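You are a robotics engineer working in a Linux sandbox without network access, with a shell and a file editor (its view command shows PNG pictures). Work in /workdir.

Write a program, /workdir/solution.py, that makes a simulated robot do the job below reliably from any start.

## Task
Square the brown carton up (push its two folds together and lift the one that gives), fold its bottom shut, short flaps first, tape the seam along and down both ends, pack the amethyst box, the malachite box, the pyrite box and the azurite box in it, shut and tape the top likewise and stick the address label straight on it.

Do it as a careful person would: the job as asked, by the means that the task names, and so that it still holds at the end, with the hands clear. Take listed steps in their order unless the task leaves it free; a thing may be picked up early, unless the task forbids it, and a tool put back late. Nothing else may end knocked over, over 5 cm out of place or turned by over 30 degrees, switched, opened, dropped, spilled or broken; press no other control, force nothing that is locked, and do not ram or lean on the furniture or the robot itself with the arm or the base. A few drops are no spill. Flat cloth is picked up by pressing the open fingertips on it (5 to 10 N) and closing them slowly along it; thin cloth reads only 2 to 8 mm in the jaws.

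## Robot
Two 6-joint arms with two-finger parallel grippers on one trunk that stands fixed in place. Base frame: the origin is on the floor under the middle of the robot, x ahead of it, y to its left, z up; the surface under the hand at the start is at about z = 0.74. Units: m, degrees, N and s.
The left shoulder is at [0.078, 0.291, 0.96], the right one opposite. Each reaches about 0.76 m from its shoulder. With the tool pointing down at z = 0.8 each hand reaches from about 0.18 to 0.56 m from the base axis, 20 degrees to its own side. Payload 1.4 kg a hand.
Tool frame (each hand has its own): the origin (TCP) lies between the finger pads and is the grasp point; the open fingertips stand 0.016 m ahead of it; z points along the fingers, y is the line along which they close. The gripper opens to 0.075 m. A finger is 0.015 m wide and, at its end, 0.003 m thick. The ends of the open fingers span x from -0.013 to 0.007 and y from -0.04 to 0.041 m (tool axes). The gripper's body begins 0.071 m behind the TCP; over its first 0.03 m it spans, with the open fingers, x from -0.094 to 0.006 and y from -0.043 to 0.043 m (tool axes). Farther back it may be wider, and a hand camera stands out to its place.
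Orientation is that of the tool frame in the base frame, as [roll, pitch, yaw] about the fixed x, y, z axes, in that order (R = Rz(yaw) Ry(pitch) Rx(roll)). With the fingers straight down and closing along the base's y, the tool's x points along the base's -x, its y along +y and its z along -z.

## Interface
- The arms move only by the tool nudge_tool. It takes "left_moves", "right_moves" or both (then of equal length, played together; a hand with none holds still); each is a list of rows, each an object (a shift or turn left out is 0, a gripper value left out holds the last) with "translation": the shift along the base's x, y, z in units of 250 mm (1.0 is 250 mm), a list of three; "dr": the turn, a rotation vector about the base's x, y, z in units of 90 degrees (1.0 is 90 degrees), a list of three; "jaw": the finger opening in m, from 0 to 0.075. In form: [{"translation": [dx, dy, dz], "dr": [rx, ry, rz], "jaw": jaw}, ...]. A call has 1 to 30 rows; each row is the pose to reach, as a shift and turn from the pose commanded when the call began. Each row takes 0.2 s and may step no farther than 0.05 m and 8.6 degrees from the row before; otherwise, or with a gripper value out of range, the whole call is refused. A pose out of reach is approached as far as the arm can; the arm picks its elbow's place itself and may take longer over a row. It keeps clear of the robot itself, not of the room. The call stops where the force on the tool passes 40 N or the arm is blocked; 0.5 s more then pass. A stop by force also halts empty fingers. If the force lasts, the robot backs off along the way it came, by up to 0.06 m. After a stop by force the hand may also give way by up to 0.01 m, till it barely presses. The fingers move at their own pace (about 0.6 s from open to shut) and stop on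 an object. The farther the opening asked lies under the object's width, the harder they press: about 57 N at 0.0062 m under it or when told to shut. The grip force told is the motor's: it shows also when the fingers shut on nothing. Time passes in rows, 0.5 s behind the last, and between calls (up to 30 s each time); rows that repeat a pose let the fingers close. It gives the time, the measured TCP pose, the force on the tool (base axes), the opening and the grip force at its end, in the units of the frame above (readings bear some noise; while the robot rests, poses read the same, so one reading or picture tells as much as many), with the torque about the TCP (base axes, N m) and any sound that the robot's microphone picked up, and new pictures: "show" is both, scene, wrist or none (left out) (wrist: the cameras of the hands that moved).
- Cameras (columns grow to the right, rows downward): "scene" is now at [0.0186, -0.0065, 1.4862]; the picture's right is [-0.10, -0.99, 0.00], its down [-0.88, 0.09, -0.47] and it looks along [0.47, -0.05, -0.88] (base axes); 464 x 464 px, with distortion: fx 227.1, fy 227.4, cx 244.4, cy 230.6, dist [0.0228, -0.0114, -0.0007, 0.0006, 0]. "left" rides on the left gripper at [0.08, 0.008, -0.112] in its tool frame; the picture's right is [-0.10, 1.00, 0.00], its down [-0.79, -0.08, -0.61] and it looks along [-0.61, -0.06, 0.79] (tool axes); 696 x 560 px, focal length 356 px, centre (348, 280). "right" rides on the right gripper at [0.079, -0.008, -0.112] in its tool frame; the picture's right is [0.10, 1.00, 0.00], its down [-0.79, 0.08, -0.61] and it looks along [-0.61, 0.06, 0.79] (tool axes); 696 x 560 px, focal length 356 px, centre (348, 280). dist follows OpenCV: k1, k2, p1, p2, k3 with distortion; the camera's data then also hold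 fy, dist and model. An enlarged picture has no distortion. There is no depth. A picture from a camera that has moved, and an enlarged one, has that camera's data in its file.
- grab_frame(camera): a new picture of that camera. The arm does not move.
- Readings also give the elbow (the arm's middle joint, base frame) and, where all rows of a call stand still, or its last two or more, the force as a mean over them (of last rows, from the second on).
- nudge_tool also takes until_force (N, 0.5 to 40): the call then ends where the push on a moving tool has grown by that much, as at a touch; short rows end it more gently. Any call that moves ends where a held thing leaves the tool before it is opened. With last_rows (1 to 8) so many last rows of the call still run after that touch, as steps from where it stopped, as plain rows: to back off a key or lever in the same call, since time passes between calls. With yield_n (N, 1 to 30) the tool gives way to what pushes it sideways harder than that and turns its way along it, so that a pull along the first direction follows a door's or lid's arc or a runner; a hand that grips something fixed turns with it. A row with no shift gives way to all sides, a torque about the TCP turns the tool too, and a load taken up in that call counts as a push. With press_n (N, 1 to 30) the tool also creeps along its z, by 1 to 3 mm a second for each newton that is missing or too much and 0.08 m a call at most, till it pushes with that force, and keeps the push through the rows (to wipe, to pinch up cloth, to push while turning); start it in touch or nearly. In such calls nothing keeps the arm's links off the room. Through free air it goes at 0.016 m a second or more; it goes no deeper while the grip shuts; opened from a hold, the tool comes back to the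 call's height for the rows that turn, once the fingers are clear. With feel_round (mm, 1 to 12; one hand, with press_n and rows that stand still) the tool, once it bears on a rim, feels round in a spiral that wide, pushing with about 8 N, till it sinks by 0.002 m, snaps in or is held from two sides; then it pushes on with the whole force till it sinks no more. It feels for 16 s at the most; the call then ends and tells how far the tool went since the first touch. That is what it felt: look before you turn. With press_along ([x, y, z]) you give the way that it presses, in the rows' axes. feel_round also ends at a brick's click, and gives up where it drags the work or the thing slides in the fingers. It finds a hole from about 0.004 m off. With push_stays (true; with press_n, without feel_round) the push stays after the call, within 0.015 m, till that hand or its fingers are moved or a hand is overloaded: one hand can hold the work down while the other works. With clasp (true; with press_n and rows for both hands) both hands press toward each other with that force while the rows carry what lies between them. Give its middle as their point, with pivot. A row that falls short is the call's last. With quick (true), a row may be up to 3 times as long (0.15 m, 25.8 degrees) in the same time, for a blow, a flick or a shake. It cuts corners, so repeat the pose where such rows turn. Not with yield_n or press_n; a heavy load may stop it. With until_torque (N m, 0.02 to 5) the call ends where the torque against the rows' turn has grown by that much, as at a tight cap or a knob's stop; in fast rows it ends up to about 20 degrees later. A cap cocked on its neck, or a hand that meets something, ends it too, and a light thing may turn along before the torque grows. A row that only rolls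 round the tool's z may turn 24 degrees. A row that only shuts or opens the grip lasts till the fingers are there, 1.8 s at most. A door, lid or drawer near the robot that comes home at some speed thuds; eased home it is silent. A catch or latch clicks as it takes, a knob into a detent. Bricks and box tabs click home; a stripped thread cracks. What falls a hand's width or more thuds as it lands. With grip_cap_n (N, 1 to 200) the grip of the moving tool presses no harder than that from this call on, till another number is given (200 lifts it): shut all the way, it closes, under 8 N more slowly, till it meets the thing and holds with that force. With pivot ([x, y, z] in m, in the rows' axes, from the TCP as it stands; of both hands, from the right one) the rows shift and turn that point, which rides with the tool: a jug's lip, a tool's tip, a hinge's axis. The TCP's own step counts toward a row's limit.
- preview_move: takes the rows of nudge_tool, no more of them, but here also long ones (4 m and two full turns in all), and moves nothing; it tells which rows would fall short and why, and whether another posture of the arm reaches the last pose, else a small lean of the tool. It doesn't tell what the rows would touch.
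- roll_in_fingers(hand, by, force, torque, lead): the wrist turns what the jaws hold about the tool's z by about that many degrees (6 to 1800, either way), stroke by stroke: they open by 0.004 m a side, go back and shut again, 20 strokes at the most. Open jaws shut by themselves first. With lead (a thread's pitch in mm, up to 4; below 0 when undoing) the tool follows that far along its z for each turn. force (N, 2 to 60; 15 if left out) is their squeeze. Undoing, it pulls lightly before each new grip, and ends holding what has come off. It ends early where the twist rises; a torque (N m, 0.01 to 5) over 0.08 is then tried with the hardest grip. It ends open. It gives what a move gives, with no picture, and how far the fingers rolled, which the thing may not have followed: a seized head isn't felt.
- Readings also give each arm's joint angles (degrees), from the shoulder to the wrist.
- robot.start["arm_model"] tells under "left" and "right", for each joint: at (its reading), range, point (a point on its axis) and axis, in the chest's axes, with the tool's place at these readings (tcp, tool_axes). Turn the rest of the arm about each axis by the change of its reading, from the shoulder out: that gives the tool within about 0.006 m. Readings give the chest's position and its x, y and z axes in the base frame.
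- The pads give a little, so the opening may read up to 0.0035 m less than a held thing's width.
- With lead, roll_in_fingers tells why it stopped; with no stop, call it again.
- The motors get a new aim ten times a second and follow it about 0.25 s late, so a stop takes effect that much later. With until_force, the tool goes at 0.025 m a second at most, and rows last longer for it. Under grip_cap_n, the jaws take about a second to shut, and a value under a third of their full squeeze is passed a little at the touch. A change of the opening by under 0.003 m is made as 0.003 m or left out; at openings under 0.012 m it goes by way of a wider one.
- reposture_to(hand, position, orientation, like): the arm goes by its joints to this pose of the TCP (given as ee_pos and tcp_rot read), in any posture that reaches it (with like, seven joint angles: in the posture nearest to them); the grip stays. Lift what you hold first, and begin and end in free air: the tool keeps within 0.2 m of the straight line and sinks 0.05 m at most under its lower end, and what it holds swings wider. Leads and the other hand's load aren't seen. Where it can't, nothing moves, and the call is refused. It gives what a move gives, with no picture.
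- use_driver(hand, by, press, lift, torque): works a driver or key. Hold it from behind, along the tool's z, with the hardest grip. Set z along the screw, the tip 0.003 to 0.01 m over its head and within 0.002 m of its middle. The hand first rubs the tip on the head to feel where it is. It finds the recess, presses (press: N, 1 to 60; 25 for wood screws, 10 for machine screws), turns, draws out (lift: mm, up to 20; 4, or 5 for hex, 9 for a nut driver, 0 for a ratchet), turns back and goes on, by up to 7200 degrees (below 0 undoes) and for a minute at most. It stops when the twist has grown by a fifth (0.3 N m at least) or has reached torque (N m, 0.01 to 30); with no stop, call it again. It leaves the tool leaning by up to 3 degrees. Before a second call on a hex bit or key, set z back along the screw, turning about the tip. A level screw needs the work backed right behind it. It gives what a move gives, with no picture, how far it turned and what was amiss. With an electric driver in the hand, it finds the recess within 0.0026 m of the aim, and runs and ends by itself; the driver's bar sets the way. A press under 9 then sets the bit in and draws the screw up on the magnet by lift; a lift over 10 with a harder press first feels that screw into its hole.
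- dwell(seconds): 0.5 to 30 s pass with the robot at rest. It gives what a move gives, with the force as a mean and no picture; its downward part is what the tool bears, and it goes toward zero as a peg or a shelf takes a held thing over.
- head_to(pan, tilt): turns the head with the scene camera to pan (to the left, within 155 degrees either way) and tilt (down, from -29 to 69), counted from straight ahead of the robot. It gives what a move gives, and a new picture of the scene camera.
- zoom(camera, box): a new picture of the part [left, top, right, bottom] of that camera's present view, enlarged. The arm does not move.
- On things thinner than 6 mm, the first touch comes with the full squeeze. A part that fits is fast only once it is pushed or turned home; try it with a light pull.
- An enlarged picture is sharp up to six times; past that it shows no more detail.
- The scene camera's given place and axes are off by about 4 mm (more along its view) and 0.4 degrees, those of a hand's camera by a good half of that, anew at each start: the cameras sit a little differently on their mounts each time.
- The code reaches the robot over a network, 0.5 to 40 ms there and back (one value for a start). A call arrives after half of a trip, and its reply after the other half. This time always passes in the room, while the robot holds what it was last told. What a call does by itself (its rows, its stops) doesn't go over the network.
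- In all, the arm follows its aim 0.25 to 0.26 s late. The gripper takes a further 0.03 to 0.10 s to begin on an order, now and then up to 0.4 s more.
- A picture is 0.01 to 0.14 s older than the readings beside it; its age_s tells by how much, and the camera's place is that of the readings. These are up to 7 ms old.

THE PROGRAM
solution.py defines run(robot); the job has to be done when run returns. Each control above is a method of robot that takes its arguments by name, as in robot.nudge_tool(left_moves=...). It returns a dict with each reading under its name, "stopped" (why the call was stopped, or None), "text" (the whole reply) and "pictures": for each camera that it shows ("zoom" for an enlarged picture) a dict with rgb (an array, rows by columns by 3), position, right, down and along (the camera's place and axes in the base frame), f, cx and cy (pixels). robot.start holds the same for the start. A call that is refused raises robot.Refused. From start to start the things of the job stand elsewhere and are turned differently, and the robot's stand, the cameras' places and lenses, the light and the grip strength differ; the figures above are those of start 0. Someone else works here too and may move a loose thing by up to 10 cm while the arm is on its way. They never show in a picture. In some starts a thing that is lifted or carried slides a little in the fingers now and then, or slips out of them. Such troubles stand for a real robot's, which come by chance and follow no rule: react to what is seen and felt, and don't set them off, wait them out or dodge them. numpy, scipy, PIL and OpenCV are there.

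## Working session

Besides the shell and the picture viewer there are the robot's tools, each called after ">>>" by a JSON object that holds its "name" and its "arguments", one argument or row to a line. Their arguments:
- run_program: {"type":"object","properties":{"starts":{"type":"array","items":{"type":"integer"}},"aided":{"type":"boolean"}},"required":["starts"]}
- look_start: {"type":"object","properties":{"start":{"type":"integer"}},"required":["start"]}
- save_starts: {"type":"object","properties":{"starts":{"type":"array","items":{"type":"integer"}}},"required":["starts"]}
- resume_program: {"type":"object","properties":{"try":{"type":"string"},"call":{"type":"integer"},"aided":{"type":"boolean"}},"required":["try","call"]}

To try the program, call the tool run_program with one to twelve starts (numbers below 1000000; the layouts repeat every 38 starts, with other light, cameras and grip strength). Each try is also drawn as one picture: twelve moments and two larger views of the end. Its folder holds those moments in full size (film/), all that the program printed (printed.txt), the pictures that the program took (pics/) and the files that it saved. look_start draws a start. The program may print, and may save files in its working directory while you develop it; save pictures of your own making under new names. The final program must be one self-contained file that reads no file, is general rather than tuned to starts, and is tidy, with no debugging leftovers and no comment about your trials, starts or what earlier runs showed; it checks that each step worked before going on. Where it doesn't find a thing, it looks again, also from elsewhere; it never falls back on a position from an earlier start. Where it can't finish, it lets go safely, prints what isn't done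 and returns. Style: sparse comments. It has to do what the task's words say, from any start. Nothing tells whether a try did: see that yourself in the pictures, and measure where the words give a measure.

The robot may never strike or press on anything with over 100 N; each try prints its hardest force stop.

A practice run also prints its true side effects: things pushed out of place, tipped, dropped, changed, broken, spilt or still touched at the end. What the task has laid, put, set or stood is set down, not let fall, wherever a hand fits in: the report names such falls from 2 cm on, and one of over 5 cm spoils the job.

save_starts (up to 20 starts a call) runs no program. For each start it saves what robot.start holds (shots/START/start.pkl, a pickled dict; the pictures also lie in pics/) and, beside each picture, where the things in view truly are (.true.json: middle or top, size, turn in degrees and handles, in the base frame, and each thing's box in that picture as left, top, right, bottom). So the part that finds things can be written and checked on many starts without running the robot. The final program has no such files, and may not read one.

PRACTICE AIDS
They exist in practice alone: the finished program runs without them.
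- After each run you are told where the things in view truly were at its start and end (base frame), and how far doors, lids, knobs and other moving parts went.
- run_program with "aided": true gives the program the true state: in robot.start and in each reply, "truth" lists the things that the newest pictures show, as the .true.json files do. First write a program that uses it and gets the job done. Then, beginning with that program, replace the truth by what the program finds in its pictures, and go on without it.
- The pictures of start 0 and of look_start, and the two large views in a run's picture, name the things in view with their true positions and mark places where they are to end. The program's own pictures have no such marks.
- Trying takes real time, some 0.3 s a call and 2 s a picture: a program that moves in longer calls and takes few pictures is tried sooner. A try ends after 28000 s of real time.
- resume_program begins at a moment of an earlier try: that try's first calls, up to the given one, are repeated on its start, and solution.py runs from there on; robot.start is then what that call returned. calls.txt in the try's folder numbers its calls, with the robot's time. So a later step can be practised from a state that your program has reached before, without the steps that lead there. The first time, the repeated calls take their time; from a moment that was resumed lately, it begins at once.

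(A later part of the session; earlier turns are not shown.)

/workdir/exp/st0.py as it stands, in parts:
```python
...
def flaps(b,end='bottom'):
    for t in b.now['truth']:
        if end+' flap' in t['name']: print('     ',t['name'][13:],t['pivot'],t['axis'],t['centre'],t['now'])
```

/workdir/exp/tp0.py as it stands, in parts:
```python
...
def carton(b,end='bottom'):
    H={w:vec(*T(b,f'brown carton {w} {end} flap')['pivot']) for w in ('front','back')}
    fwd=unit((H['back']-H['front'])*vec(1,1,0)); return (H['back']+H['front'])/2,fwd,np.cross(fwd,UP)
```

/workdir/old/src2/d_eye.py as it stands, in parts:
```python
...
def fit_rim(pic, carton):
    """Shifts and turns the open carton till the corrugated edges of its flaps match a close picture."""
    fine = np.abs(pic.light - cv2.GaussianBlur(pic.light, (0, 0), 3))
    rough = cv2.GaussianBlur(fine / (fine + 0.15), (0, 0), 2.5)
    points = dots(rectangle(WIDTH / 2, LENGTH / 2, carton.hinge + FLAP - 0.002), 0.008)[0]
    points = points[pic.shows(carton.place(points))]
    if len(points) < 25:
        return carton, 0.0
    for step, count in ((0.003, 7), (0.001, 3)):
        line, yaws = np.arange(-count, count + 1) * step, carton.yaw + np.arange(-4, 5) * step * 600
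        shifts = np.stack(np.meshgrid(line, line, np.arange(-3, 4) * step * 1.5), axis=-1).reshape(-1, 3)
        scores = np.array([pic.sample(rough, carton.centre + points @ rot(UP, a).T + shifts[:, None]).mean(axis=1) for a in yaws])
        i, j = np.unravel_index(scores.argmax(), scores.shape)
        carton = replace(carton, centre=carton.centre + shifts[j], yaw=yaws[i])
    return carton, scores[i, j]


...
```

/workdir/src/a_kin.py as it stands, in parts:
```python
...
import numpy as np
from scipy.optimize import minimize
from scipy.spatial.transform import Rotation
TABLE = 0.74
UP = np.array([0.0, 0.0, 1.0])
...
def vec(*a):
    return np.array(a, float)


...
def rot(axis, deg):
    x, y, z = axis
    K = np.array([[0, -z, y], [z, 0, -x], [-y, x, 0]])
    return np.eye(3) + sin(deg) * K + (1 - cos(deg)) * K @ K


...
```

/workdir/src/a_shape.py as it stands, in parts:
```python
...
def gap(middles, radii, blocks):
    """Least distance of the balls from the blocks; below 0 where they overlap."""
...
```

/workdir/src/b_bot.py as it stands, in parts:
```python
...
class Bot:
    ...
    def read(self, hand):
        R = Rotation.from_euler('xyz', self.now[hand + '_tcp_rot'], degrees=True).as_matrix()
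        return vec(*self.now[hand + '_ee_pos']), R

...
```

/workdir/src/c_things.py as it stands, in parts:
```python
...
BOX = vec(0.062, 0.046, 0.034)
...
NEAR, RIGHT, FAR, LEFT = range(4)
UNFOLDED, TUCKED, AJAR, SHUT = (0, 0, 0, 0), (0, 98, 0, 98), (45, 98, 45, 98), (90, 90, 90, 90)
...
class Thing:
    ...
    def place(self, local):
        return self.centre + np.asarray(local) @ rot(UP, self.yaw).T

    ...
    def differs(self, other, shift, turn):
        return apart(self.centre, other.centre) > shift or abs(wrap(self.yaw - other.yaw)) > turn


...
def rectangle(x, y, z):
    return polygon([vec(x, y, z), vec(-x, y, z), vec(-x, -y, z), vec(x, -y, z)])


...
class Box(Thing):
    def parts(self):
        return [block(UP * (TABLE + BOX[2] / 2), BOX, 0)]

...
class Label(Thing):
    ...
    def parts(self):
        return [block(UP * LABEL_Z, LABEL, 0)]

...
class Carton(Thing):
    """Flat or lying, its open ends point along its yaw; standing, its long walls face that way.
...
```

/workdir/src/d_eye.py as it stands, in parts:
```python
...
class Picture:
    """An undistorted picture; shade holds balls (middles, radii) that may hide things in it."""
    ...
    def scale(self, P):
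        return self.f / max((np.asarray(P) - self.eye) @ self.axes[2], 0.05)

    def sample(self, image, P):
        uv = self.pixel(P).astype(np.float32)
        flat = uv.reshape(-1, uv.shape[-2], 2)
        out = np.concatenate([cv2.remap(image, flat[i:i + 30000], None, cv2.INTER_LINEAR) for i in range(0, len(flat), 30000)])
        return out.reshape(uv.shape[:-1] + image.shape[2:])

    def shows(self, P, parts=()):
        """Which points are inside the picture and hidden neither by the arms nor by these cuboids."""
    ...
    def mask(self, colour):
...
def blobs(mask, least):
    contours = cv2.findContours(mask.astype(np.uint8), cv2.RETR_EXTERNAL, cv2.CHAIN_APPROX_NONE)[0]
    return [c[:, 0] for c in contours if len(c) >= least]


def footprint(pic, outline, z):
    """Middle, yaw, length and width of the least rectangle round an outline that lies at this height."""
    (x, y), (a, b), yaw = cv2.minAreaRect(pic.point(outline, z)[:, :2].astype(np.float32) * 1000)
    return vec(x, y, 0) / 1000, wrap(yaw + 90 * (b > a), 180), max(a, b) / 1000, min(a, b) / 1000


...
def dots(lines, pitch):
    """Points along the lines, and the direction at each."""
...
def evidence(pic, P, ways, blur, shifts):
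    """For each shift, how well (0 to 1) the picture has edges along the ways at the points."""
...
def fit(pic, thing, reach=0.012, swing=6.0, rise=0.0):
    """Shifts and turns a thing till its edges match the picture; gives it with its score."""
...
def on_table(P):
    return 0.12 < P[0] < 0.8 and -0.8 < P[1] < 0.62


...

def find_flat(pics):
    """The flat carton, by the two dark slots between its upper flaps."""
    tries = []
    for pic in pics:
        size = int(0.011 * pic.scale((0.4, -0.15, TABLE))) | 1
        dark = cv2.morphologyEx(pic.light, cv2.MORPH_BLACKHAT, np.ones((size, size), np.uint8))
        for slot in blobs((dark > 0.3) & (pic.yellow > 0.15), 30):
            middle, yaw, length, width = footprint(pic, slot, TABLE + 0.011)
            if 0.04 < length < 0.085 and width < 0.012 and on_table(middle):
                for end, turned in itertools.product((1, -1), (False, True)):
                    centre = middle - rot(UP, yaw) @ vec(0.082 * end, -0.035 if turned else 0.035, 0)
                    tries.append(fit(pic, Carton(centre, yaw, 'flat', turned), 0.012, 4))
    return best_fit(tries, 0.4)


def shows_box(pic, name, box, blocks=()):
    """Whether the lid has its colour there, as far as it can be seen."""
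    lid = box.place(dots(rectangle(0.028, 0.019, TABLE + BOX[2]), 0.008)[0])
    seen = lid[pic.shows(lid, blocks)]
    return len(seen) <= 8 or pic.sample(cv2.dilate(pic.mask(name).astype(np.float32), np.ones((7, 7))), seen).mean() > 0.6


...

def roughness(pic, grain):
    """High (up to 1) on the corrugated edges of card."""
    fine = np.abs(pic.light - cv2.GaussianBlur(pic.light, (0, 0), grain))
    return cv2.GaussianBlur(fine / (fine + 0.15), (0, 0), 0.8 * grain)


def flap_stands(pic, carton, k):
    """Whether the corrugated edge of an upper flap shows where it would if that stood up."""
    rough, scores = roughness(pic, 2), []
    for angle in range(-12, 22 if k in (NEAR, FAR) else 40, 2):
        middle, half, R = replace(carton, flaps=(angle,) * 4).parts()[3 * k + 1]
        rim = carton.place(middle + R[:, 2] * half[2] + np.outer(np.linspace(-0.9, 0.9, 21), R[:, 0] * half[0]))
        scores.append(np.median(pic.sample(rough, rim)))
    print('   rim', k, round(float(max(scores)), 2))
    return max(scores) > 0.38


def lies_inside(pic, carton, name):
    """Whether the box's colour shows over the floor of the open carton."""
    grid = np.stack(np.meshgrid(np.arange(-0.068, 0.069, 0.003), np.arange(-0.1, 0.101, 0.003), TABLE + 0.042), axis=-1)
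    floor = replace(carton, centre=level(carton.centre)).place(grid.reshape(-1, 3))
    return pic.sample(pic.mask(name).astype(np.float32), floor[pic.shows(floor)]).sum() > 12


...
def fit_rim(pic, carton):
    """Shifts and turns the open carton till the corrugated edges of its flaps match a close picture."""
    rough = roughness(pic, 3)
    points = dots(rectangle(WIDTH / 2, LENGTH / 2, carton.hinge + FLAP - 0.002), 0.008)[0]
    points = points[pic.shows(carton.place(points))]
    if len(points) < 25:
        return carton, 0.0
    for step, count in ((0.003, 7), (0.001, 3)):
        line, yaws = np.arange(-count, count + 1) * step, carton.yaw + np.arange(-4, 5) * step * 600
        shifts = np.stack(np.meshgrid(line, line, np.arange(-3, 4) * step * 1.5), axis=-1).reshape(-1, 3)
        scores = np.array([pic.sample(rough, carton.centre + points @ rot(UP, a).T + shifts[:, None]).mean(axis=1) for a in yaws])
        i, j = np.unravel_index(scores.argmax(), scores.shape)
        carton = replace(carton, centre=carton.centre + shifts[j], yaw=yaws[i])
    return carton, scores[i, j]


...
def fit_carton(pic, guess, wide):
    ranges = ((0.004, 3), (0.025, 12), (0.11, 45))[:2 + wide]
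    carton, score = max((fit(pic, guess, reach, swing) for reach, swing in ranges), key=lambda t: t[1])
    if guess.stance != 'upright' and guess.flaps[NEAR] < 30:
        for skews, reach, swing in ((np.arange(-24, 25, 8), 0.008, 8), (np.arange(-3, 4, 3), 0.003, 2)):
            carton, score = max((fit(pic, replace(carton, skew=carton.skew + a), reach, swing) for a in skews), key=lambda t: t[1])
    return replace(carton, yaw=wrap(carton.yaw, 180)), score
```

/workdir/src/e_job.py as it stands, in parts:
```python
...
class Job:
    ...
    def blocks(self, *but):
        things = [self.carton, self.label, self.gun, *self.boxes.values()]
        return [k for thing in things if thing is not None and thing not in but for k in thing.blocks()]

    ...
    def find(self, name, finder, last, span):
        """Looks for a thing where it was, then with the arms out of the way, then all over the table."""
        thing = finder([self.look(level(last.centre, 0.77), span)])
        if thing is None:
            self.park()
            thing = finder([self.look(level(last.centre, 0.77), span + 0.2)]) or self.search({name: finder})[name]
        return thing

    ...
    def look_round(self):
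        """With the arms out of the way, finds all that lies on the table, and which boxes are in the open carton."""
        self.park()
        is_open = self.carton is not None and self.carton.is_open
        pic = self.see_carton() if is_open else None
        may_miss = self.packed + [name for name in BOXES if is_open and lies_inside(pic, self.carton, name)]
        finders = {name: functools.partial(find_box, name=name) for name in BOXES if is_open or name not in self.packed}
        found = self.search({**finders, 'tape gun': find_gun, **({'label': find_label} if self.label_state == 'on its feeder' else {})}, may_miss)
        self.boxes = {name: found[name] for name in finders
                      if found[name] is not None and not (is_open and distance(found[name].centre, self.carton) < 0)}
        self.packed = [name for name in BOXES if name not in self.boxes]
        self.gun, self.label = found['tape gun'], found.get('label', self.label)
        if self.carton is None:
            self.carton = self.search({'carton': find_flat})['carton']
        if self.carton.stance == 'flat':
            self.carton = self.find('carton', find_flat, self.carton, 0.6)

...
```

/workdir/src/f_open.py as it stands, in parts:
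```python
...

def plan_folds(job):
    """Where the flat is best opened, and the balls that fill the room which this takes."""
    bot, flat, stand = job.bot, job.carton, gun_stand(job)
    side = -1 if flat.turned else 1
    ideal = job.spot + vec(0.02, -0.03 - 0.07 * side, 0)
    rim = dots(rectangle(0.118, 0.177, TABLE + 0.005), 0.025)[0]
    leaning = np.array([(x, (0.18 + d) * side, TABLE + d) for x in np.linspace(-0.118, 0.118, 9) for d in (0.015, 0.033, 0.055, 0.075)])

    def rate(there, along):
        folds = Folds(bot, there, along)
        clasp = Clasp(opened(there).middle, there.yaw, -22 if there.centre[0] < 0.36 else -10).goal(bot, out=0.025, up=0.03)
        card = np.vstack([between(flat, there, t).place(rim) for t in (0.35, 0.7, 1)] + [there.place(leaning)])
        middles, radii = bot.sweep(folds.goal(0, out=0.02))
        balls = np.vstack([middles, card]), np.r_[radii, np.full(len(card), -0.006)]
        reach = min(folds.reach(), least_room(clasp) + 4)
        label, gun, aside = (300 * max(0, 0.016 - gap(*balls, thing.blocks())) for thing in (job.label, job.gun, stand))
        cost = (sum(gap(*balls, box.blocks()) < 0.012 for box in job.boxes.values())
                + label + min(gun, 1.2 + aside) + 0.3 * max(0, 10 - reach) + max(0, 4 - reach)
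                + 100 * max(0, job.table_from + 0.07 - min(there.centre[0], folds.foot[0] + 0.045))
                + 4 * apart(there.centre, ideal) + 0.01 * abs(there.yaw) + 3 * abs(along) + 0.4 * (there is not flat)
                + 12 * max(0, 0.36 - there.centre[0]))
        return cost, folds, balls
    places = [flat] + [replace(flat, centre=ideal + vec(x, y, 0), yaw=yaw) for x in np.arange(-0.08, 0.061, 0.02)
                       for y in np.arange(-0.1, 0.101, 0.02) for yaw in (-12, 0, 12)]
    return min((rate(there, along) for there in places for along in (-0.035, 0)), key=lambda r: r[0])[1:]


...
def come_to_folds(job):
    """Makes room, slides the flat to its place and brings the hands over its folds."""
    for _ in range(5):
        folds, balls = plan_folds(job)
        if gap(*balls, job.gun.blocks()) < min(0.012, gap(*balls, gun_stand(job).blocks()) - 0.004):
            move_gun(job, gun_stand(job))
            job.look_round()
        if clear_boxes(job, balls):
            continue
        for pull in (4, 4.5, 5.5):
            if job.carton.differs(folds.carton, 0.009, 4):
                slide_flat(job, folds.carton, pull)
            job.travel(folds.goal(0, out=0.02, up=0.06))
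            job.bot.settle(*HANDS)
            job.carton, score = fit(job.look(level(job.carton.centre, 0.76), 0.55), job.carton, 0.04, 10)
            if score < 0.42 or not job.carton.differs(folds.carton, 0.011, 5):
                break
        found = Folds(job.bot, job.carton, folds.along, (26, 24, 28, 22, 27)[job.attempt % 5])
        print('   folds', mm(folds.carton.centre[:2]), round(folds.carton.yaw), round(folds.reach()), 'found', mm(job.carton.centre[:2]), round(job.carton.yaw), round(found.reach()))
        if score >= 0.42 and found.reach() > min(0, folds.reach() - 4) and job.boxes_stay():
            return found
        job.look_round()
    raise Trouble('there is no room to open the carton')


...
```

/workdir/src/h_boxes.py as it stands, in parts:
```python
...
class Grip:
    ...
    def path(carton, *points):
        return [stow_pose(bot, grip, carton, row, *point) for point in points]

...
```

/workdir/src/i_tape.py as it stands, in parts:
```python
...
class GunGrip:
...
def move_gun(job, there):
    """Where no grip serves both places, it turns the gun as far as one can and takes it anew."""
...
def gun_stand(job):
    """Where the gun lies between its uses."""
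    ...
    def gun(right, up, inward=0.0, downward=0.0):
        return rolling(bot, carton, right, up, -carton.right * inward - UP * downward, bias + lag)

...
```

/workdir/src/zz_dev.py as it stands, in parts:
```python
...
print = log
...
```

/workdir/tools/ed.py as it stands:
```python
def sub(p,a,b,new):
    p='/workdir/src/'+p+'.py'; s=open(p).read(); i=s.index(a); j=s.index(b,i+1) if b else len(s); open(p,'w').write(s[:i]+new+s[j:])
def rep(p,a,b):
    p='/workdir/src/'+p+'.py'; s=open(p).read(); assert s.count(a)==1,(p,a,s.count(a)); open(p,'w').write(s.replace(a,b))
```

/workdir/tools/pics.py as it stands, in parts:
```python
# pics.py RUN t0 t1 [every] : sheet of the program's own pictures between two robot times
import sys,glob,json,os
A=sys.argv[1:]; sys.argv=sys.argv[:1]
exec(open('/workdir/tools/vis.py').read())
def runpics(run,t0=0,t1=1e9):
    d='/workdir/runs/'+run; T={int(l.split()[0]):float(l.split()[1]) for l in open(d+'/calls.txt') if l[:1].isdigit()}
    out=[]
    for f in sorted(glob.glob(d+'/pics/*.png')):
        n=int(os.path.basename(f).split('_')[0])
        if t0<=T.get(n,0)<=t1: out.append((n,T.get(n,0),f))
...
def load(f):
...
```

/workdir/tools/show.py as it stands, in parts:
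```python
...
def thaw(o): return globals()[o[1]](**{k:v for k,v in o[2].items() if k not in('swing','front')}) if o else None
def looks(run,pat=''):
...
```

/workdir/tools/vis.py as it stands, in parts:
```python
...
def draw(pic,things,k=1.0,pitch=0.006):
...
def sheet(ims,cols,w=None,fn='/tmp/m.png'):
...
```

View /tmp/m.png

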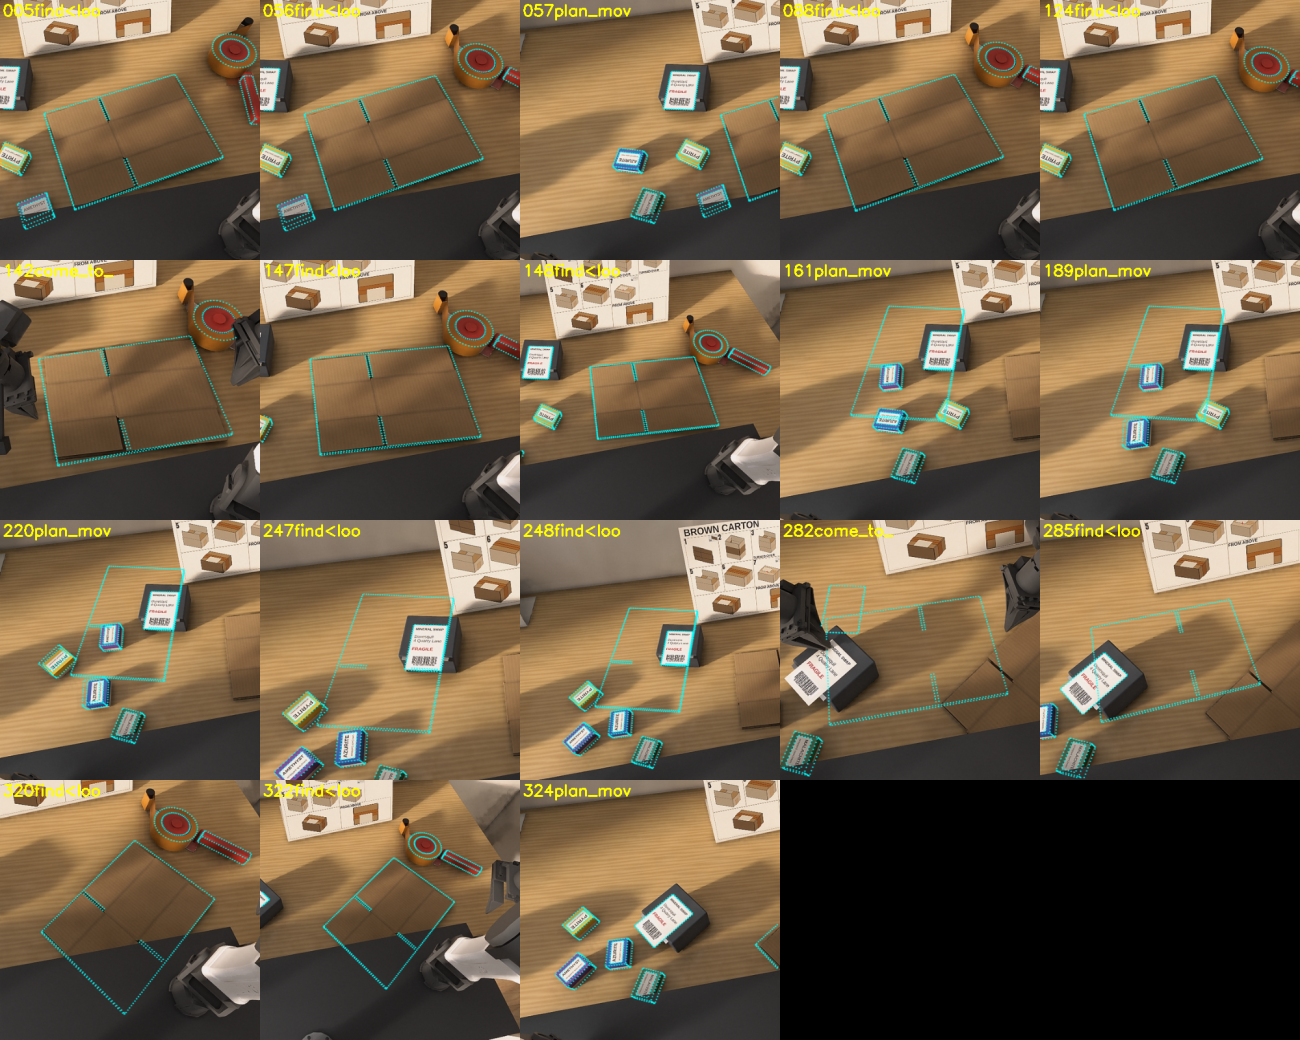

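```bash
cd /workdir; cat > /tmp/a.py <<'E'
import sys,os; sys.argv=sys.argv[:1]
exec(open('/workdir/tools/show.py').read())
mm=lambda v:(np.array(v)*1000).round().astype(int)
def cardlike(pic,c):
    P=c.place([vec(x,y,TABLE+0.011) for x in np.linspace(-0.1,0.1,9) for y in np.linspace(-0.16,0.16,13)]); P=P[pic.shows(P)]
    if len(P)<10: return None
    r,y=pic.sample(pic.red,P),pic.sample(pic.yellow,P)
    return len(P),round(float(((np.abs(r-0.22)<0.15)&(np.abs(y-0.35)<0.17)).mean()),2),np.round(np.percentile(r,[5,50,95]),2),np.round(np.percentile(y,[5,50,95]),2)
L=[d for d in looks('111_start120','scene') if 124<float(d['f'][:7])<160]
for d in L:
    pic=d['pic']; c=d['things']['carton']
    size = int(0.011 * pic.scale((0.4, -0.15, TABLE))) | 1
    dark = cv2.morphologyEx(pic.light, cv2.MORPH_BLACKHAT, np.ones((size, size), np.uint8))
    out=[]
    for slot in blobs((dark > 0.3) & (pic.yellow > 0.15), 30):
        middle, yaw, length, width = footprint(pic, slot, TABLE + 0.011)
        if 0.03<length<0.12 and width<0.03 and on_table(middle): out.append((*mm(middle[:2]),*mm((length,width))))
    f=find_flat([pic]); s=fit(pic,c,0.012,4)[1]
    print(d['f'],d['who'][:16],[tuple(map(int,o)) for o in out],round(s,2),f and (mm(f.centre[:2]),round(fit(pic,f,0.002,1)[1],2),cardlike(pic,f)))
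E
python3 /tmp/a.py
```

```text
00124.6_023 views<search<loo [(207, 175, 42, 7), (304, 207, 36, 5), (443, 129, 55, 7), (588, -3, 41, 7), (590, -65, 75, 8)] 0.47 (array([633, -78]), np.float64(0.56), (73, 0.42, array([-0.  ,  0.11,  0.27]), array([0.02, 0.16, 0.41])))
00124.6_024 views<search<loo [(287, 60, 32, 3), (397, -139, 68, 6), (498, -462, 55, 13)] 0.6 (array([ 325, -186]), np.float64(0.61), (117, 1.0, array([0.18, 0.2 , 0.22]), array([0.31, 0.34, 0.36])))
00124.6_025 views<search<loo [(249, -162, 50, 6), (434, -534, 54, 9), (496, -466, 69, 21)] 0.64 (array([ 323, -185]), np.float64(0.67), (66, 1.0, array([0.19, 0.2 , 0.22]), array([0.29, 0.32, 0.33])))
00124.6_026 find<look_round< [(397, -139, 69, 6), (431, -530, 44, 9), (488, -457, 48, 9), (589, -10, 56, 6), (591, -90, 48, 5), (594, -160, 83, 6)] 0.57 (array([ 325, -187]), np.float64(0.58), (117, 1.0, array([0.18, 0.2 , 0.22]), array([0.31, 0.33, 0.35])))
00142.4_027 come_to_folds<pu [(451, -240, 36, 3), (414, -418, 59, 20), (498, -470, 70, 23)] 0.63 None
00147.4_028 views<search<loo [(207, 175, 42, 7), (304, 206, 36, 6), (443, 131, 51, 7), (588, -3, 43, 7), (590, -65, 75, 8)] 0.54 (array([635, -80]), np.float64(0.56), (72, 0.43, array([-0.  ,  0.11,  0.26]), array([0.02, 0.16, 0.41])))
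00147.4_029 views<search<loo [(287, 60, 32, 3), (453, -134, 57, 5), (451, -249, 34, 4), (418, -414, 51, 19), (489, -455, 36, 6)] 0.65 (array([403, -77]), np.float64(0.41), (117, 1.0, array([0.16, 0.19, 0.21]), array([0.31, 0.35, 0.42])))
00147.4_030 views<search<loo [(208, -272, 51, 3), (201, -346, 85, 6), (254, -188, 66, 7), (413, -419, 60, 21), (444, -495, 35, 5), (435, -533, 54, 7), (474, -524, 49, 9), (497, -469, 70, 23)] 0.71 (array([ 331, -228]), np.float64(0.71), (81, 1.0, array([0.19, 0.2 , 0.22]), array([0.3 , 0.32, 0.33])))
00147.4_031 find<look_round< [(286, 61, 33, 4), (414, -417, 58, 22), (433, -535, 54, 12), (490, -454, 33, 4), (593, -176, 113, 8), (549, -435, 37, 11)] 0.63 None
00148.8_032 find<look_round< [(440, 119, 78, 8), (414, -414, 52, 22), (429, -530, 42, 13), (591, -82, 61, 6), (544, -431, 44, 13), (680, -62, 53, 20)] 0.59 (array([501, 187]), np.float64(0.48), (44, 0.48, array([-0.05,  0.09,  0.19]), array([-0.05,  0.14,  0.41])))
```

```bash
cd /workdir; python3 - <<'E'
exec(open('tools/ed.py').read())
sub('d_eye','def find_flat(','def shows_box','''def is_card(pic, P):
    """The share of these places, as far as they show, that has the colour of card or wood."""
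    P = P[pic.shows(P)]
    return len(P) and np.mean((np.abs(pic.sample(pic.red, P) - 0.22) < 0.15) & (np.abs(pic.sample(pic.yellow, P) - 0.35) < 0.17))


def find_flat(pics, last=None):
    """The flat carton: where it was, or by the two dark slots between its upper flaps."""
    face, tries = np.array([(x, y, TABLE + 0.011) for x in np.linspace(-0.1, 0.1, 9) for y in np.linspace(-0.16, 0.16, 13)]), []
    for pic in pics:
        size = int(0.011 * pic.scale((0.4, -0.15, TABLE))) | 1
        dark = cv2.morphologyEx(pic.light, cv2.MORPH_BLACKHAT, np.ones((size, size), np.uint8))
        guesses = [last] if last else []
        for slot in blobs((dark > 0.25) & (pic.yellow > 0.15), 30):
            middle, yaw, length, width = footprint(pic, slot, TABLE + 0.011)
            if 0.03 < length < 0.085 and width < 0.012 and on_table(middle):
                guesses += [Carton(middle - rot(UP, yaw) @ vec(0.082 * end, -0.035 if turned else 0.035, 0), yaw, 'flat', turned)
                            for end in (1, -1) for turned in ((last.turned,) if last else (False, True))]
        for guess in guesses:
            if is_card(pic, guess.place(face)) > 0.8:
                flat, score = fit(pic, guess, 0.02, 5)
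                tries.append((flat, score * min(1, 0.3 + pic.shows(flat.place(face)).mean())))
    return best_fit(tries, 0.45)


''')
rep('e_job',"self.find('carton', find_flat, self.carton, 0.6)","self.find('carton', functools.partial(find_flat, last=self.carton), self.carton, 0.6)")
E
cat > /tmp/a.py <<'E'
import sys,os; sys.argv=sys.argv[:1]
exec(open('/workdir/tools/show.py').read())
mm=lambda v:(np.array(v)*1000).round().astype(int)
ALL=[]
_bf=best_fit
def best_fit(tries,least): ALL[:]=tries; return _bf(tries,least)
seen=set()
for r in sorted(os.listdir('runs'))[::-1]:
    if not os.path.exists(f'runs/{r}/looks'): continue
    s=int(r.split('start')[1])
    if s in seen: continue
    fs=sorted(glob.glob(f'runs/{r}/looks/0000*.pkl'))
    D=[pickle.load(open(f,'rb')) for f in fs]; V=[d for d in D if d['who'].startswith('views')]; F=[d for d in D if d['who'].startswith('find<look')]
    if len(V)<6 or not F: continue
    seen.add(s)
    c=thaw(F[0]['things']['carton']); t=time.time()
    f=find_flat([Picture(d['data'],d['shade']) for d in V[-3:]])
    good=[sc for k,sc in ALL if not k.differs(c,0.015,4) and k.turned==c.turned]; bad=[sc for k,sc in ALL if k.differs(c,0.03,8) or k.turned!=c.turned]
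    t=time.time()-t
    find_flat([Picture(F[0]['data'],F[0]['shade'])],c); g2=max(sc for k,sc in ALL)
    print(f'{s}:{max(good,default=0):.2f}/{max(bad,default=0):.2f}/{g2:.2f}({t:.0f}s)',end=' ',flush=True)
E
python3 /tmp/a.py
```

```text
143:0.69/0.59/0.59(1s) 126:0.60/0.43/0.58(0s) 120:0.60/0.51/0.58(0s) 102:0.59/0.51/0.59(1s) 100:0.58/0.43/0.58(0s) 72:0.65/0.55/0.58(1s) 68:0.60/0.60/0.54(1s) 65:0.59/0.50/0.58(1s) 64:0.64/0.45/0.64(1s) 62:0.51/0.41/0.54(0s) 60:0.61/0.54/0.62(1s) 56:0.52/0.45/0.53(0s) 55:0.60/0.58/0.50(0s) 53:0.57/0.50/0.57(0s) 49:0.25/0.61/0.39(0s) 47:0.66/0.58/0.60(0s) 44:0.53/0.50/0.52(0s) 9:0.65/0.58/0.62(0s) 37:0.55/0.43/0.58(0s) 36:0.57/0.47/0.58(1s) 35:0.55/0.53/0.57(0s) 32:0.54/0.46/0.56(0s) 31:0.55/0.45/0.58(0s) 28:0.54/0.44/0.53(1s) 27:0.58/0.57/0.60(1s) 23:0.63/0.60/0.58(1s) 19:0.70/0.60/0.60(0s) 16:0.61/0.43/0.63(1s) 13:0.62/0.46/0.54(0s) 30:0.59/0.46/0.52(0s) 26:0.58/0.52/0.60(1s) 24:0.56/0.39/0.57(0s) 22:0.57/0.44/0.59(0s) 18:0.52/0.47/0.53(0s) 15:0.60/0.49/0.57(1s) 11:0.00/0.59/0.41(1s) 6:0.55/0.43/0.58(0s) 5:0.63/0.44/0.59(1s) 3:0.62/0.48/0.60(1s) 29:0.64/0.50/0.55(1s) 17:0.60/0.59/0.49(0s) 
```

```bash
cd /workdir; cat > /tmp/a.py <<'E'
import sys,os; sys.argv=sys.argv[:1]
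exec(open('/workdir/tools/show.py').read())
mm=lambda v:(np.array(v)*1000).round().astype(int)
ALL=[]
_bf=best_fit
def best_fit(tries,least): ALL[:]=tries; return _bf(tries,least)
ims=[]
for r in ('109_start68','109_start55','109_start49','108_start27','108_start23','111_start143'):
    fs=sorted(glob.glob(f'runs/{r}/looks/0000*.pkl'))
    D=[pickle.load(open(f,'rb')) for f in fs]; V=[d for d in D if d['who'].startswith('views')]; F=[d for d in D if d['who'].startswith('find<look')]
    c=thaw(F[0]['things']['carton']); print(r,mm(c.centre[:2]),round(c.yaw),c.turned,len(V),len(F))
    T=[]
    for i,d in enumerate(V[-3:]):
        p=Picture(d['data'],d['shade']); find_flat([p]); T+=[(sc,i,k,p) for k,sc in ALL]
    T.sort(key=lambda t:-t[0])
    for sc,i,k,p in T[:5]: print('    ',round(sc,2),i,mm(k.centre[:2]),round(k.yaw),k.turned)
    b=[t for t in T if t[2].differs(c,0.03,8) or t[2].turned!=c.turned][0]; ims.append(cv2.resize(draw(b[3],[b[2]]),(400,400)))
sheet(ims,3,400)
E
python3 /tmp/a.py
```

```text
109_start68 [ 307 -177] 22 False 6 1
     0.6 1 [ 306 -176] 22 False
     0.6 1 [ 359 -307] 22 True
     0.53 2 [ 305 -174] 22 False
     0.49 1 [ 281 -111] 21 True
     0.43 1 [ 385 -372] 22 False
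109_start55 [314 -54] 24 False 6 1
     0.6 1 [314 -54] 24 False
     0.6 1 [313 -54] 24 False
     0.58 1 [287  10] 23 True
     0.58 1 [287  10] 23 True
     0.33 1 [ 166 -118] 23 False
109_start49 [149 134] -30 False 6 2
     0.61 2 [ 380 -256] 1 False
     0.53 1 [ 380 -256] 1 False
     0.48 2 [ 378 -188] 1 True
     0.44 1 [ 378 -188] 0 True
     0.36 2 [ 550 -255] 0 False
108_start27 [ 436 -290] 1 True 6 1
     0.58 1 [ 436 -291] 1 True
     0.57 1 [ 433 -150] 1 False
     0.49 1 [433 -80] 0 True
     0.47 2 [ 437 -290] 1 True
     0.43 1 [ 365 -292] -1 True
108_start23 [337 -60] 41 False 6 1
     0.63 1 [337 -60] 41 False
     0.6 1 [292  -9] 41 True
     0.42 0 [341 -57] 40 False
     0.35 0 [300 -13] 44 True
     0.35 0 [456 423] 1 True
111_start143 [ 341 -227] -8 False 6 1
     0.69 2 [ 342 -227] -8 False
     0.69 2 [ 342 -227] -8 False
     0.59 1 [ 339 -226] -7 False
     0.59 2 [ 321 -366] -8 True
     0.59 1 [ 339 -227] -7 False
```

View /tmp/m.png

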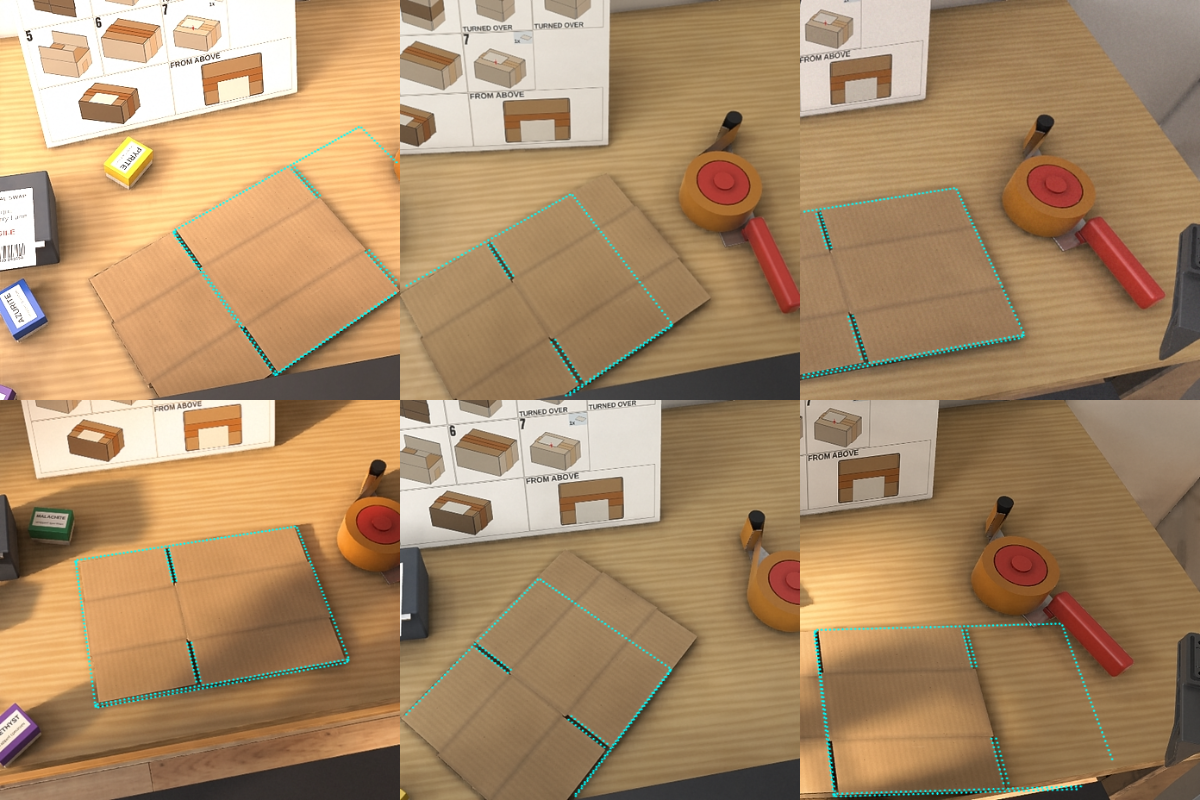

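```bash
cd /workdir; python3 - <<'E'
exec(open('tools/ed.py').read())
sub('d_eye','def find_flat(','def shows_box','''def weakest_side(pic, flat):
    """The edge evidence of that side of the flat carton which matches worst; one that doesn't show counts as doubtful."""
    scores = []
    for side in rectangle(0.118, 0.1765, TABLE + 0.008):
        points, ways = dots([side], 0.008)
        seen, turn = pic.shows(flat.place(points)), rot(UP, flat.yaw)
        shifts = np.outer(np.arange(-0.004, 0.0045, 0.001), np.cross(turn @ ways[0], UP))
        scores.append(evidence(pic, flat.place(points[seen]), ways[seen] @ turn.T, 0.001, shifts).max() if seen.sum() > 6 else 0.25)
    return min(scores)


def find_flat(pics, last=None):
    """The flat carton: where it was, or by the two dark slots between its upper flaps."""
    face, tries = np.array([(x, y, TABLE + 0.011) for x in np.linspace(-0.1, 0.1, 9) for y in np.linspace(-0.16, 0.16, 13)]), []
    for pic in pics:
        size = int(0.011 * pic.scale((0.4, -0.15, TABLE))) | 1
        dark = cv2.morphologyEx(pic.light, cv2.MORPH_BLACKHAT, np.ones((size, size), np.uint8))
        guesses = [last] if last else []
        for slot in blobs((dark > 0.25) & (pic.yellow > 0.15), 30):
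            middle, yaw, length, width = footprint(pic, slot, TABLE + 0.011)
            if 0.03 < length < 0.085 and width < 0.012 and on_table(middle):
                guesses += [Carton(middle - rot(UP, yaw) @ vec(0.082 * end, -0.035 if turned else 0.035, 0), yaw, 'flat', turned)
                            for end in (1, -1) for turned in (False, True)]
        for guess in guesses:
            if is_card(pic, guess.place(face)) > 0.8:
                flat, score = fit(pic, guess, 0.02, 5)
                tries.append((flat, score * min(1, 0.3 + pic.shows(flat.place(face)).mean()) + weakest_side(pic, flat)))
    return best_fit(tries, 0.65)


''')
E
cat > /tmp/a.py <<'E'
import sys,os; sys.argv=sys.argv[:1]
exec(open('/workdir/tools/show.py').read())
mm=lambda v:(np.array(v)*1000).round().astype(int)
ALL=[]
_bf=best_fit
def best_fit(tries,least): ALL[:]=tries; return _bf(tries,least)
seen=set()
for r in sorted(os.listdir('runs'))[::-1]:
    if not os.path.exists(f'runs/{r}/looks') or not os.path.exists(f'runs/{r}/ck_01.pkl'): continue
    s=int(r.split('start')[1])
    if s in seen: continue
    fs=sorted(glob.glob(f'runs/{r}/looks/0000*.pkl'))
    D=[pickle.load(open(f,'rb')) for f in fs]; V=[d for d in D if d['who'].startswith('views')]; F=[d for d in D if d['who'].startswith('find<look')]
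    if len(V)<6 or not F: continue
    seen.add(s)
    c=thaw(pickle.load(open(f'runs/{r}/ck_01.pkl','rb'))['job']['carton'])
    def gb():
        good=[sc for k,sc in ALL if not k.differs(c,0.015,4) and k.turned==c.turned]; bad=[sc for k,sc in ALL if k.differs(c,0.03,8) or k.turned!=c.turned]
        return f'{max(good,default=0)*100:.0f}/{max(bad,default=0)*100:.0f}'
    f=find_flat([Picture(d['data'],d['shade']) for d in V[-3:]]); a=gb()
    find_flat([Picture(F[-1]['data'],F[-1]['shade'])],c)
    print(f'{s}:{a},{gb()}',end='  ',flush=True)
E
python3 /tmp/a.py
```

```text
143:94/83,96/51  126:87/50,80/52  120:101/63,101/53  102:96/76,95/49  100:100/48,99/43  72:99/76,95/77  68:107/66,96/50  65:94/56,90/56  64:107/60,107/55  62:86/41,92/41  60:97/75,100/53  56:86/57,88/48  55:100/69,84/43  53:90/62,95/59  49:97/57,84/59  47:91/68,98/47  44:95/57,92/54  9:90/70,108/46  37:88/63,93/47  36:89/54,90/49  35:96/55,102/57  32:84/51,89/52  31:89/60,88/44  28:79/45,77/46  27:90/72,92/89  23:101/69,101/54  19:113/69,109/76  16:105/46,103/54  13:87/57,83/48  30:101/70,89/52  26:105/77,97/79  24:79/40,79/39  22:95/50,100/45  18:87/49,87/49  15:80/62,74/59  11:91/64,63/60  6:96/56,96/57  5:88/61,85/70  3:85/59,88/69  29:89/63,82/48  17:98/70,78/44  
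```

```bash
cd /workdir; python3 - <<'E'
exec(open('tools/ed.py').read())
rep('d_eye',"best_fit(tries, 0.65)","best_fit(tries, 0.68)")
rep('f_open',"""def plan_folds(job):
    \"\"\"Where the flat is best opened, and the balls that fill the room which this takes.\"\"\"
    bot, flat, stand = job.bot, job.carton, gun_stand(job)
""","""def plan_folds(job, stand):
    \"\"\"Where the flat is best opened, and the balls that fill the room which this takes; the gun may go to this stand.\"\"\"
    bot, flat = job.bot, job.carton
""")
rep('f_open',"""        folds, balls = plan_folds(job)
        if gap(*balls, job.gun.blocks()) < min(0.012, gap(*balls, gun_stand(job).blocks()) - 0.004):
            move_gun(job, gun_stand(job))
""","""        stand = gun_stand(job) if job.gun.differs(gun_stand(job), 0.035, 15) else job.gun
        folds, balls = plan_folds(job, stand)
        if gap(*balls, job.gun.blocks()) < min(0.012, gap(*balls, stand.blocks()) - 0.004):
            move_gun(job, stand)
""")
E
grep -n plan_folds tools/*.py; C=5 W=260 N=10 python3 tools/pics.py 110_start120 1130 1223 1
```

```text
12
```

View /tmp/m.png

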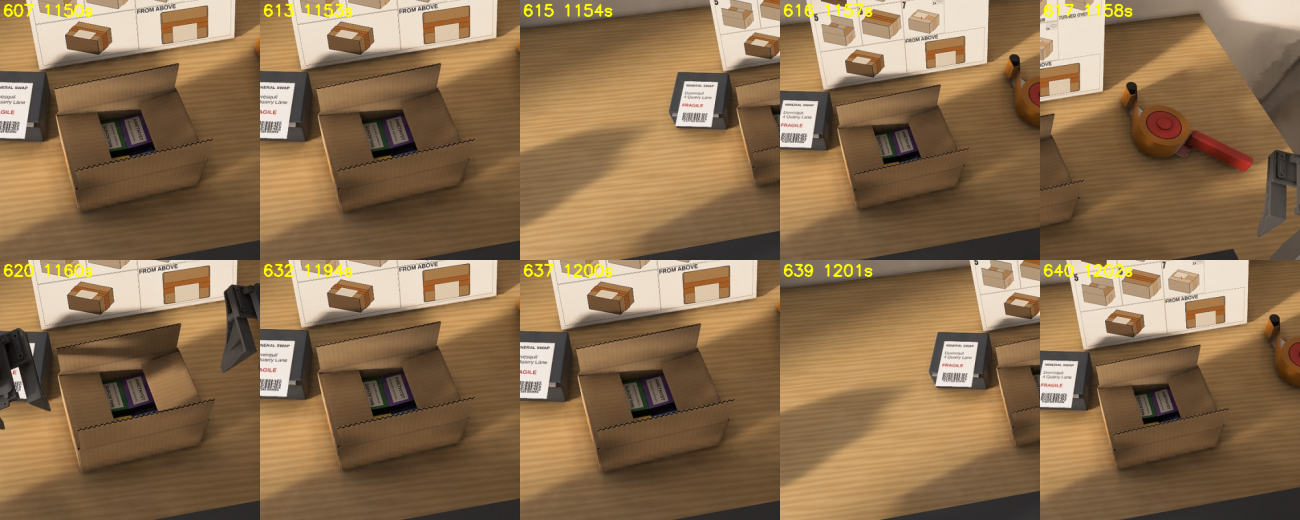

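```bash
cd /workdir; cat > /tmp/a.py <<'E'
import sys,os; sys.argv=sys.argv[:1]
exec(open('/workdir/tools/pics.py').read()); exec(open('/workdir/tools/show.py').read().split('import sys')[1].replace("exec(open('/workdir/tools/vis.py').read())",''))
from scipy.ndimage import gaussian_filter1d
def both(pic,carton,k):
    rough,a,b=roughness(pic,2),[],[]
    for angle in range(-12, 22 if k in (NEAR, FAR) else 40, 1):
        middle, half, R = replace(carton, flaps=(angle,) * 4).parts()[3 * k + 1]
        f=lambda n: carton.place(middle + R[:, 2] * half[2] + np.outer(np.linspace(-0.9, 0.9, n), R[:, 0] * half[0]))
        a.append(np.median(pic.sample(rough,f(21))))
        n=int(half[0]*1.8/0.0005); v=pic.sample(pic.light,f(n)); b.append(np.median(np.abs(v-gaussian_filter1d(v,5))))
    return max(a),max(b)
rows={}
def add(key,v): rows.setdefault(key,[]).append(v)
for r in sorted(os.listdir('runs')):
    if not re.match('(108|109|111)_',r) or not os.path.exists(f'runs/{r}/looks'): continue
    for f in sorted(glob.glob(f'runs/{r}/looks/*.pkl')):
        d=pickle.load(open(f,'rb')); w=d['who']
        if not (w.startswith('see_carton<fold_short') or w.startswith('see_carton<fold_long') or w.startswith('see_carton<look_round<pack') and len(rows.get('n'+r,[]))<1): continue
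        pic=Picture(d['data'],d['shade']); c=thaw(d['things']['carton'])
        if 'pack' in w: add('n'+r,1)
        if 'long' in w: c=replace(c,flaps=AJAR)
        c,_=fit_carton(pic,c,False)
        for k in range(4): add(('long' if k%2==0 else 'short', 'up' if c.flaps[k]==0 else 'down'),(*both(pic,c,k),r,f[-15:-4],k))
pickle.dump(rows,open('/tmp/rows.pkl','wb'))
for key,v in rows.items():
    if isinstance(key,tuple):
        a=np.array([x[:2] for x in v]); print(key,len(v),np.percentile(a[:,0],[0,5,50,95,100]).round(2),np.percentile(a[:,1],[0,5,50,95,100]).round(3))
for n,t,f in runpics('110_start120',1148,1152):
    pic=Picture(load(f)); c,s=fit_carton(pic,Carton(vec(0.37,-0.11,0),0,'upright',flaps=TUCKED),True); print(n,round(s,2),[np.round(both(pic,c,k),3) for k in range(4)])
E
python3 /tmp/a.py
```

```text
('long', 'up') 132 [0.39 0.41 0.46 0.52 0.53] [0.059 0.085 0.146 0.242 0.283]
('short', 'down') 184 [0.1  0.13 0.19 0.3  0.37] [0.013 0.017 0.02  0.025 0.027]
('long', 'down') 96 [0.04 0.04 0.08 0.29 0.41] [0.002 0.003 0.009 0.012 0.024]
('short', 'up') 44 [0.43 0.45 0.49 0.55 0.56] [0.054 0.076 0.151 0.279 0.351]
607 0.51 [array([0.512, 0.186], dtype=float32), array([0.253, 0.022], dtype=float32), array([0.503, 0.09 ], dtype=float32), array([0.436, 0.022], dtype=float32)]
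```

```bash
cd /workdir; head -14 src/a_kin.py; python3 - <<'E'
exec(open('tools/ed.py').read())
sub('d_eye','def roughness(','def lies_inside','''def flap_stands(pic, carton, k):
    """Whether the flutes in the edge of an upper flap show where they would if that stood up."""
    ripples = []
    for angle in range(-12, 22 if k in (NEAR, FAR) else 40):
        middle, half, R = replace(carton, flaps=(angle,) * 4).parts()[3 * k + 1]
        rim = middle + R[:, 2] * half[2] + np.outer(np.arange(-0.9 * half[0], 0.9 * half[0], 0.0005), R[:, 0])
        light = pic.sample(pic.light, carton.place(rim))
        ripples.append(np.median(np.abs(light - gaussian_filter1d(light, 5))))
    print('   rim', k, round(float(max(ripples)), 3))
    return max(ripples) > 0.038


''')
rep('d_eye',"""    rough = roughness(pic, 3)
""","""    fine = np.abs(pic.light - cv2.GaussianBlur(pic.light, (0, 0), 3))
    rough = cv2.GaussianBlur(fine / (fine + 0.15), (0, 0), 2.4)
""")
rep('a_kin',"from scipy.optimize","from scipy.ndimage import gaussian_filter1d\nfrom scipy.optimize")
E
grep -n roughness src/*.py; cat runs/110_start143/printed.txt | cut -c1-150; grep -vE " see " runs/111_start143/log.txt | cut -c1-200 | head -50
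```

```text
"""Erects a carton, tapes its bottom, packs four boxes, tapes its top and labels it."""
import functools
import itertools
import re
from dataclasses import dataclass, replace

import cv2
import numpy as np
from scipy.optimize import minimize
from scipy.spatial.transform import Rotation

TABLE = 0.74
UP = np.array([0.0, 0.0, 1.0])
EX = np.array([1.0, 0.0, 0.0])
square the carton up: not found: pyrite
square the carton up: not found: pyrite
square the carton up: not found: pyrite
square the carton up: not found: pyrite
square the carton up: not found: pyrite
square the carton up: not found: pyrite
square the carton up: not found: pyrite
square the carton up: not found: pyrite
Not done: square the carton up; stand it bottom up; fold the short flaps (bottom); fold the long flaps (bottom); tape one end (bottom); turn the carto
== 0 survey t=0.0
  cam [-4 -4] flat [342 -228] -8 False spot [340 -130] edge 0.22 gun [461 -531] 17
== 1 calibrate t=5.2
  TROUBLE: the fingertips are not to be seen
  offsets [-28 -9 0] [-4 2 0]
== 2 square_up t=44.0
   take amethyst Grip(hand='left', turn=0, lean=0, side=0, depth=0.014) [21 14 1] 0.85 [4 -4 -2]
  TROUBLE: the pyrite box cannot be reached
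   take pyrite Grip(hand='right', turn=0, lean=0, side=0, depth=0.014) [-2 -9 -2] 0.84 [2 -0 -1]
   !! reach slide_flat<come_to_folds<push_open<square_up left -7 [56. 55. 84. 31. 69. 56.]
   !! reach slide_flat<come_to_folds<push_open<square_up left -4 [56. 55. 83. 30. 70. 56.]
   folds [320 -230] 0 19 found [309 -230] 0 10
   folds [310 -228] -1 11 found [310 -228] 0 11
   folds [311 -227] -1 13 found [311 -229] -1 15
   folds [312 -227] -1 13 found [312 -229] -1 15
  TROUBLE: there is no room to open the carton
   folds [311 -228] -1 15 found [311 -229] -1 15
   folds [311 -227] -1 13 found [311 -229] -1 15
   folds [312 -227] -1 14 found [312 -229] -1 15
   folds [310 -227] -1 13 found [312 -229] -1 15
   folds [311 -227] -1 13 found [310 -229] 0 10
  TROUBLE: not found: pyrite
   folds [311 -229] -1 14 found [311 -229] -1 14
  TROUBLE: not found: pyrite
   folds [311 -228] -1 15 found [310 -230] 0 10
  TROUBLE: not found: pyrite
   folds [311 -228] -1 14 found [310 -230] -1 11
  TROUBLE: not found: pyrite
   folds [311 -229] -1 14 found [309 -229] -1 11
  TROUBLE: not found: pyrite
  TROUBLE: not found: pyrite
FAILED Trouble('gave up')
C[308 -232 746] y-91 t0 W2 B0/?/0/0 T?/?/?/0
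```

```bash
cd /workdir; cat > /tmp/a.py <<'E'
import sys,os; sys.argv=sys.argv[:1]
exec(open('/workdir/tools/show.py').read())
L=looks('111_start143','scene')
cal=[d for d in L if d['who'].startswith('calibrate')]
V=[d for d in L if d['who'].startswith('views') and float(d['f'][:7])<6][:1]+[d for d in L if d['who'].startswith('boxes_stay')][:1]
ims=[]
for d in cal[:2]+cal[-2:]+V:
    p=d['pic']; im=draw(p,[]); ims.append(cv2.resize(im,(400,400)))
for d in cal[:2]+cal[-2:]:
    p=d['pic']; g=(p.light < -0.1) & (np.abs(p.yellow) < 0.19) & (np.abs(p.red) < 0.12); ims.append(cv2.resize(np.dstack([g*255]*3).astype('u1'),(400,400)))
    dk=p.light<np.percentile(p.light,12); print(np.percentile(p.light[dk],[10,50,90]),np.percentile(p.yellow[dk],[10,50,90]),np.percentile(p.red[dk],[10,50,90]),np.median(p.rgb.reshape(-1,3),axis=0),np.median(p.rgb[dk],axis=0))
for d in V:
    p=d['pic']; ims.append(cv2.resize(np.dstack([p.mask('pyrite')*255]*3).astype('u1'),(400,400)))
    b=d['things'].get('pyrite') or Box(vec(0.274,0.221,0),0); P=b.place(dots(rectangle(0.028,0.019,TABLE+BOX[2]),0.008)[0]); print([np.percentile(p.sample(a,P),[10,50,90]) for a in (p.light,p.yellow,p.red)],np.median(p.sample(p.rgb,P),axis=0))
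sheet(ims,6,220)
E
python3 /tmp/a.py
```

```text
[-1.9303 -1.4973 -1.3418] [-0.0046  0.0323  0.1925] [-0.0083  0.0301  0.2029] [198. 148.  94.] [41. 36. 32.]
[-1.737  -1.2644 -0.9806] [-0.0279  0.0197  0.1745] [-0.0208  0.0216  0.2011] [216. 163. 103.] [52. 45. 40.]
[-1.8513 -1.4111 -1.2853] [-0.0218  0.0255  0.2276] [-0.0147  0.0235  0.2201] [198. 149.  95.] [44. 39. 35.]
[-1.9061 -1.4818 -1.3504] [-0.0057  0.0302  0.1216] [-0.0099  0.0265  0.1713] [197. 147.  93.] [41. 36. 32.]
[array([0.3807, 0.4327, 0.4925]), array([0.3294, 0.3618, 0.4097]), array([0.1214, 0.1708, 0.2057])] [252.2383 208.1777 136.1328]
[array([-0.8891,  0.13  ,  0.5149]), array([0.0411, 0.2733, 0.3861]), array([-0.0036,  0.0456,  0.133 ])] [202.8672 193.5513 147.5713]
```

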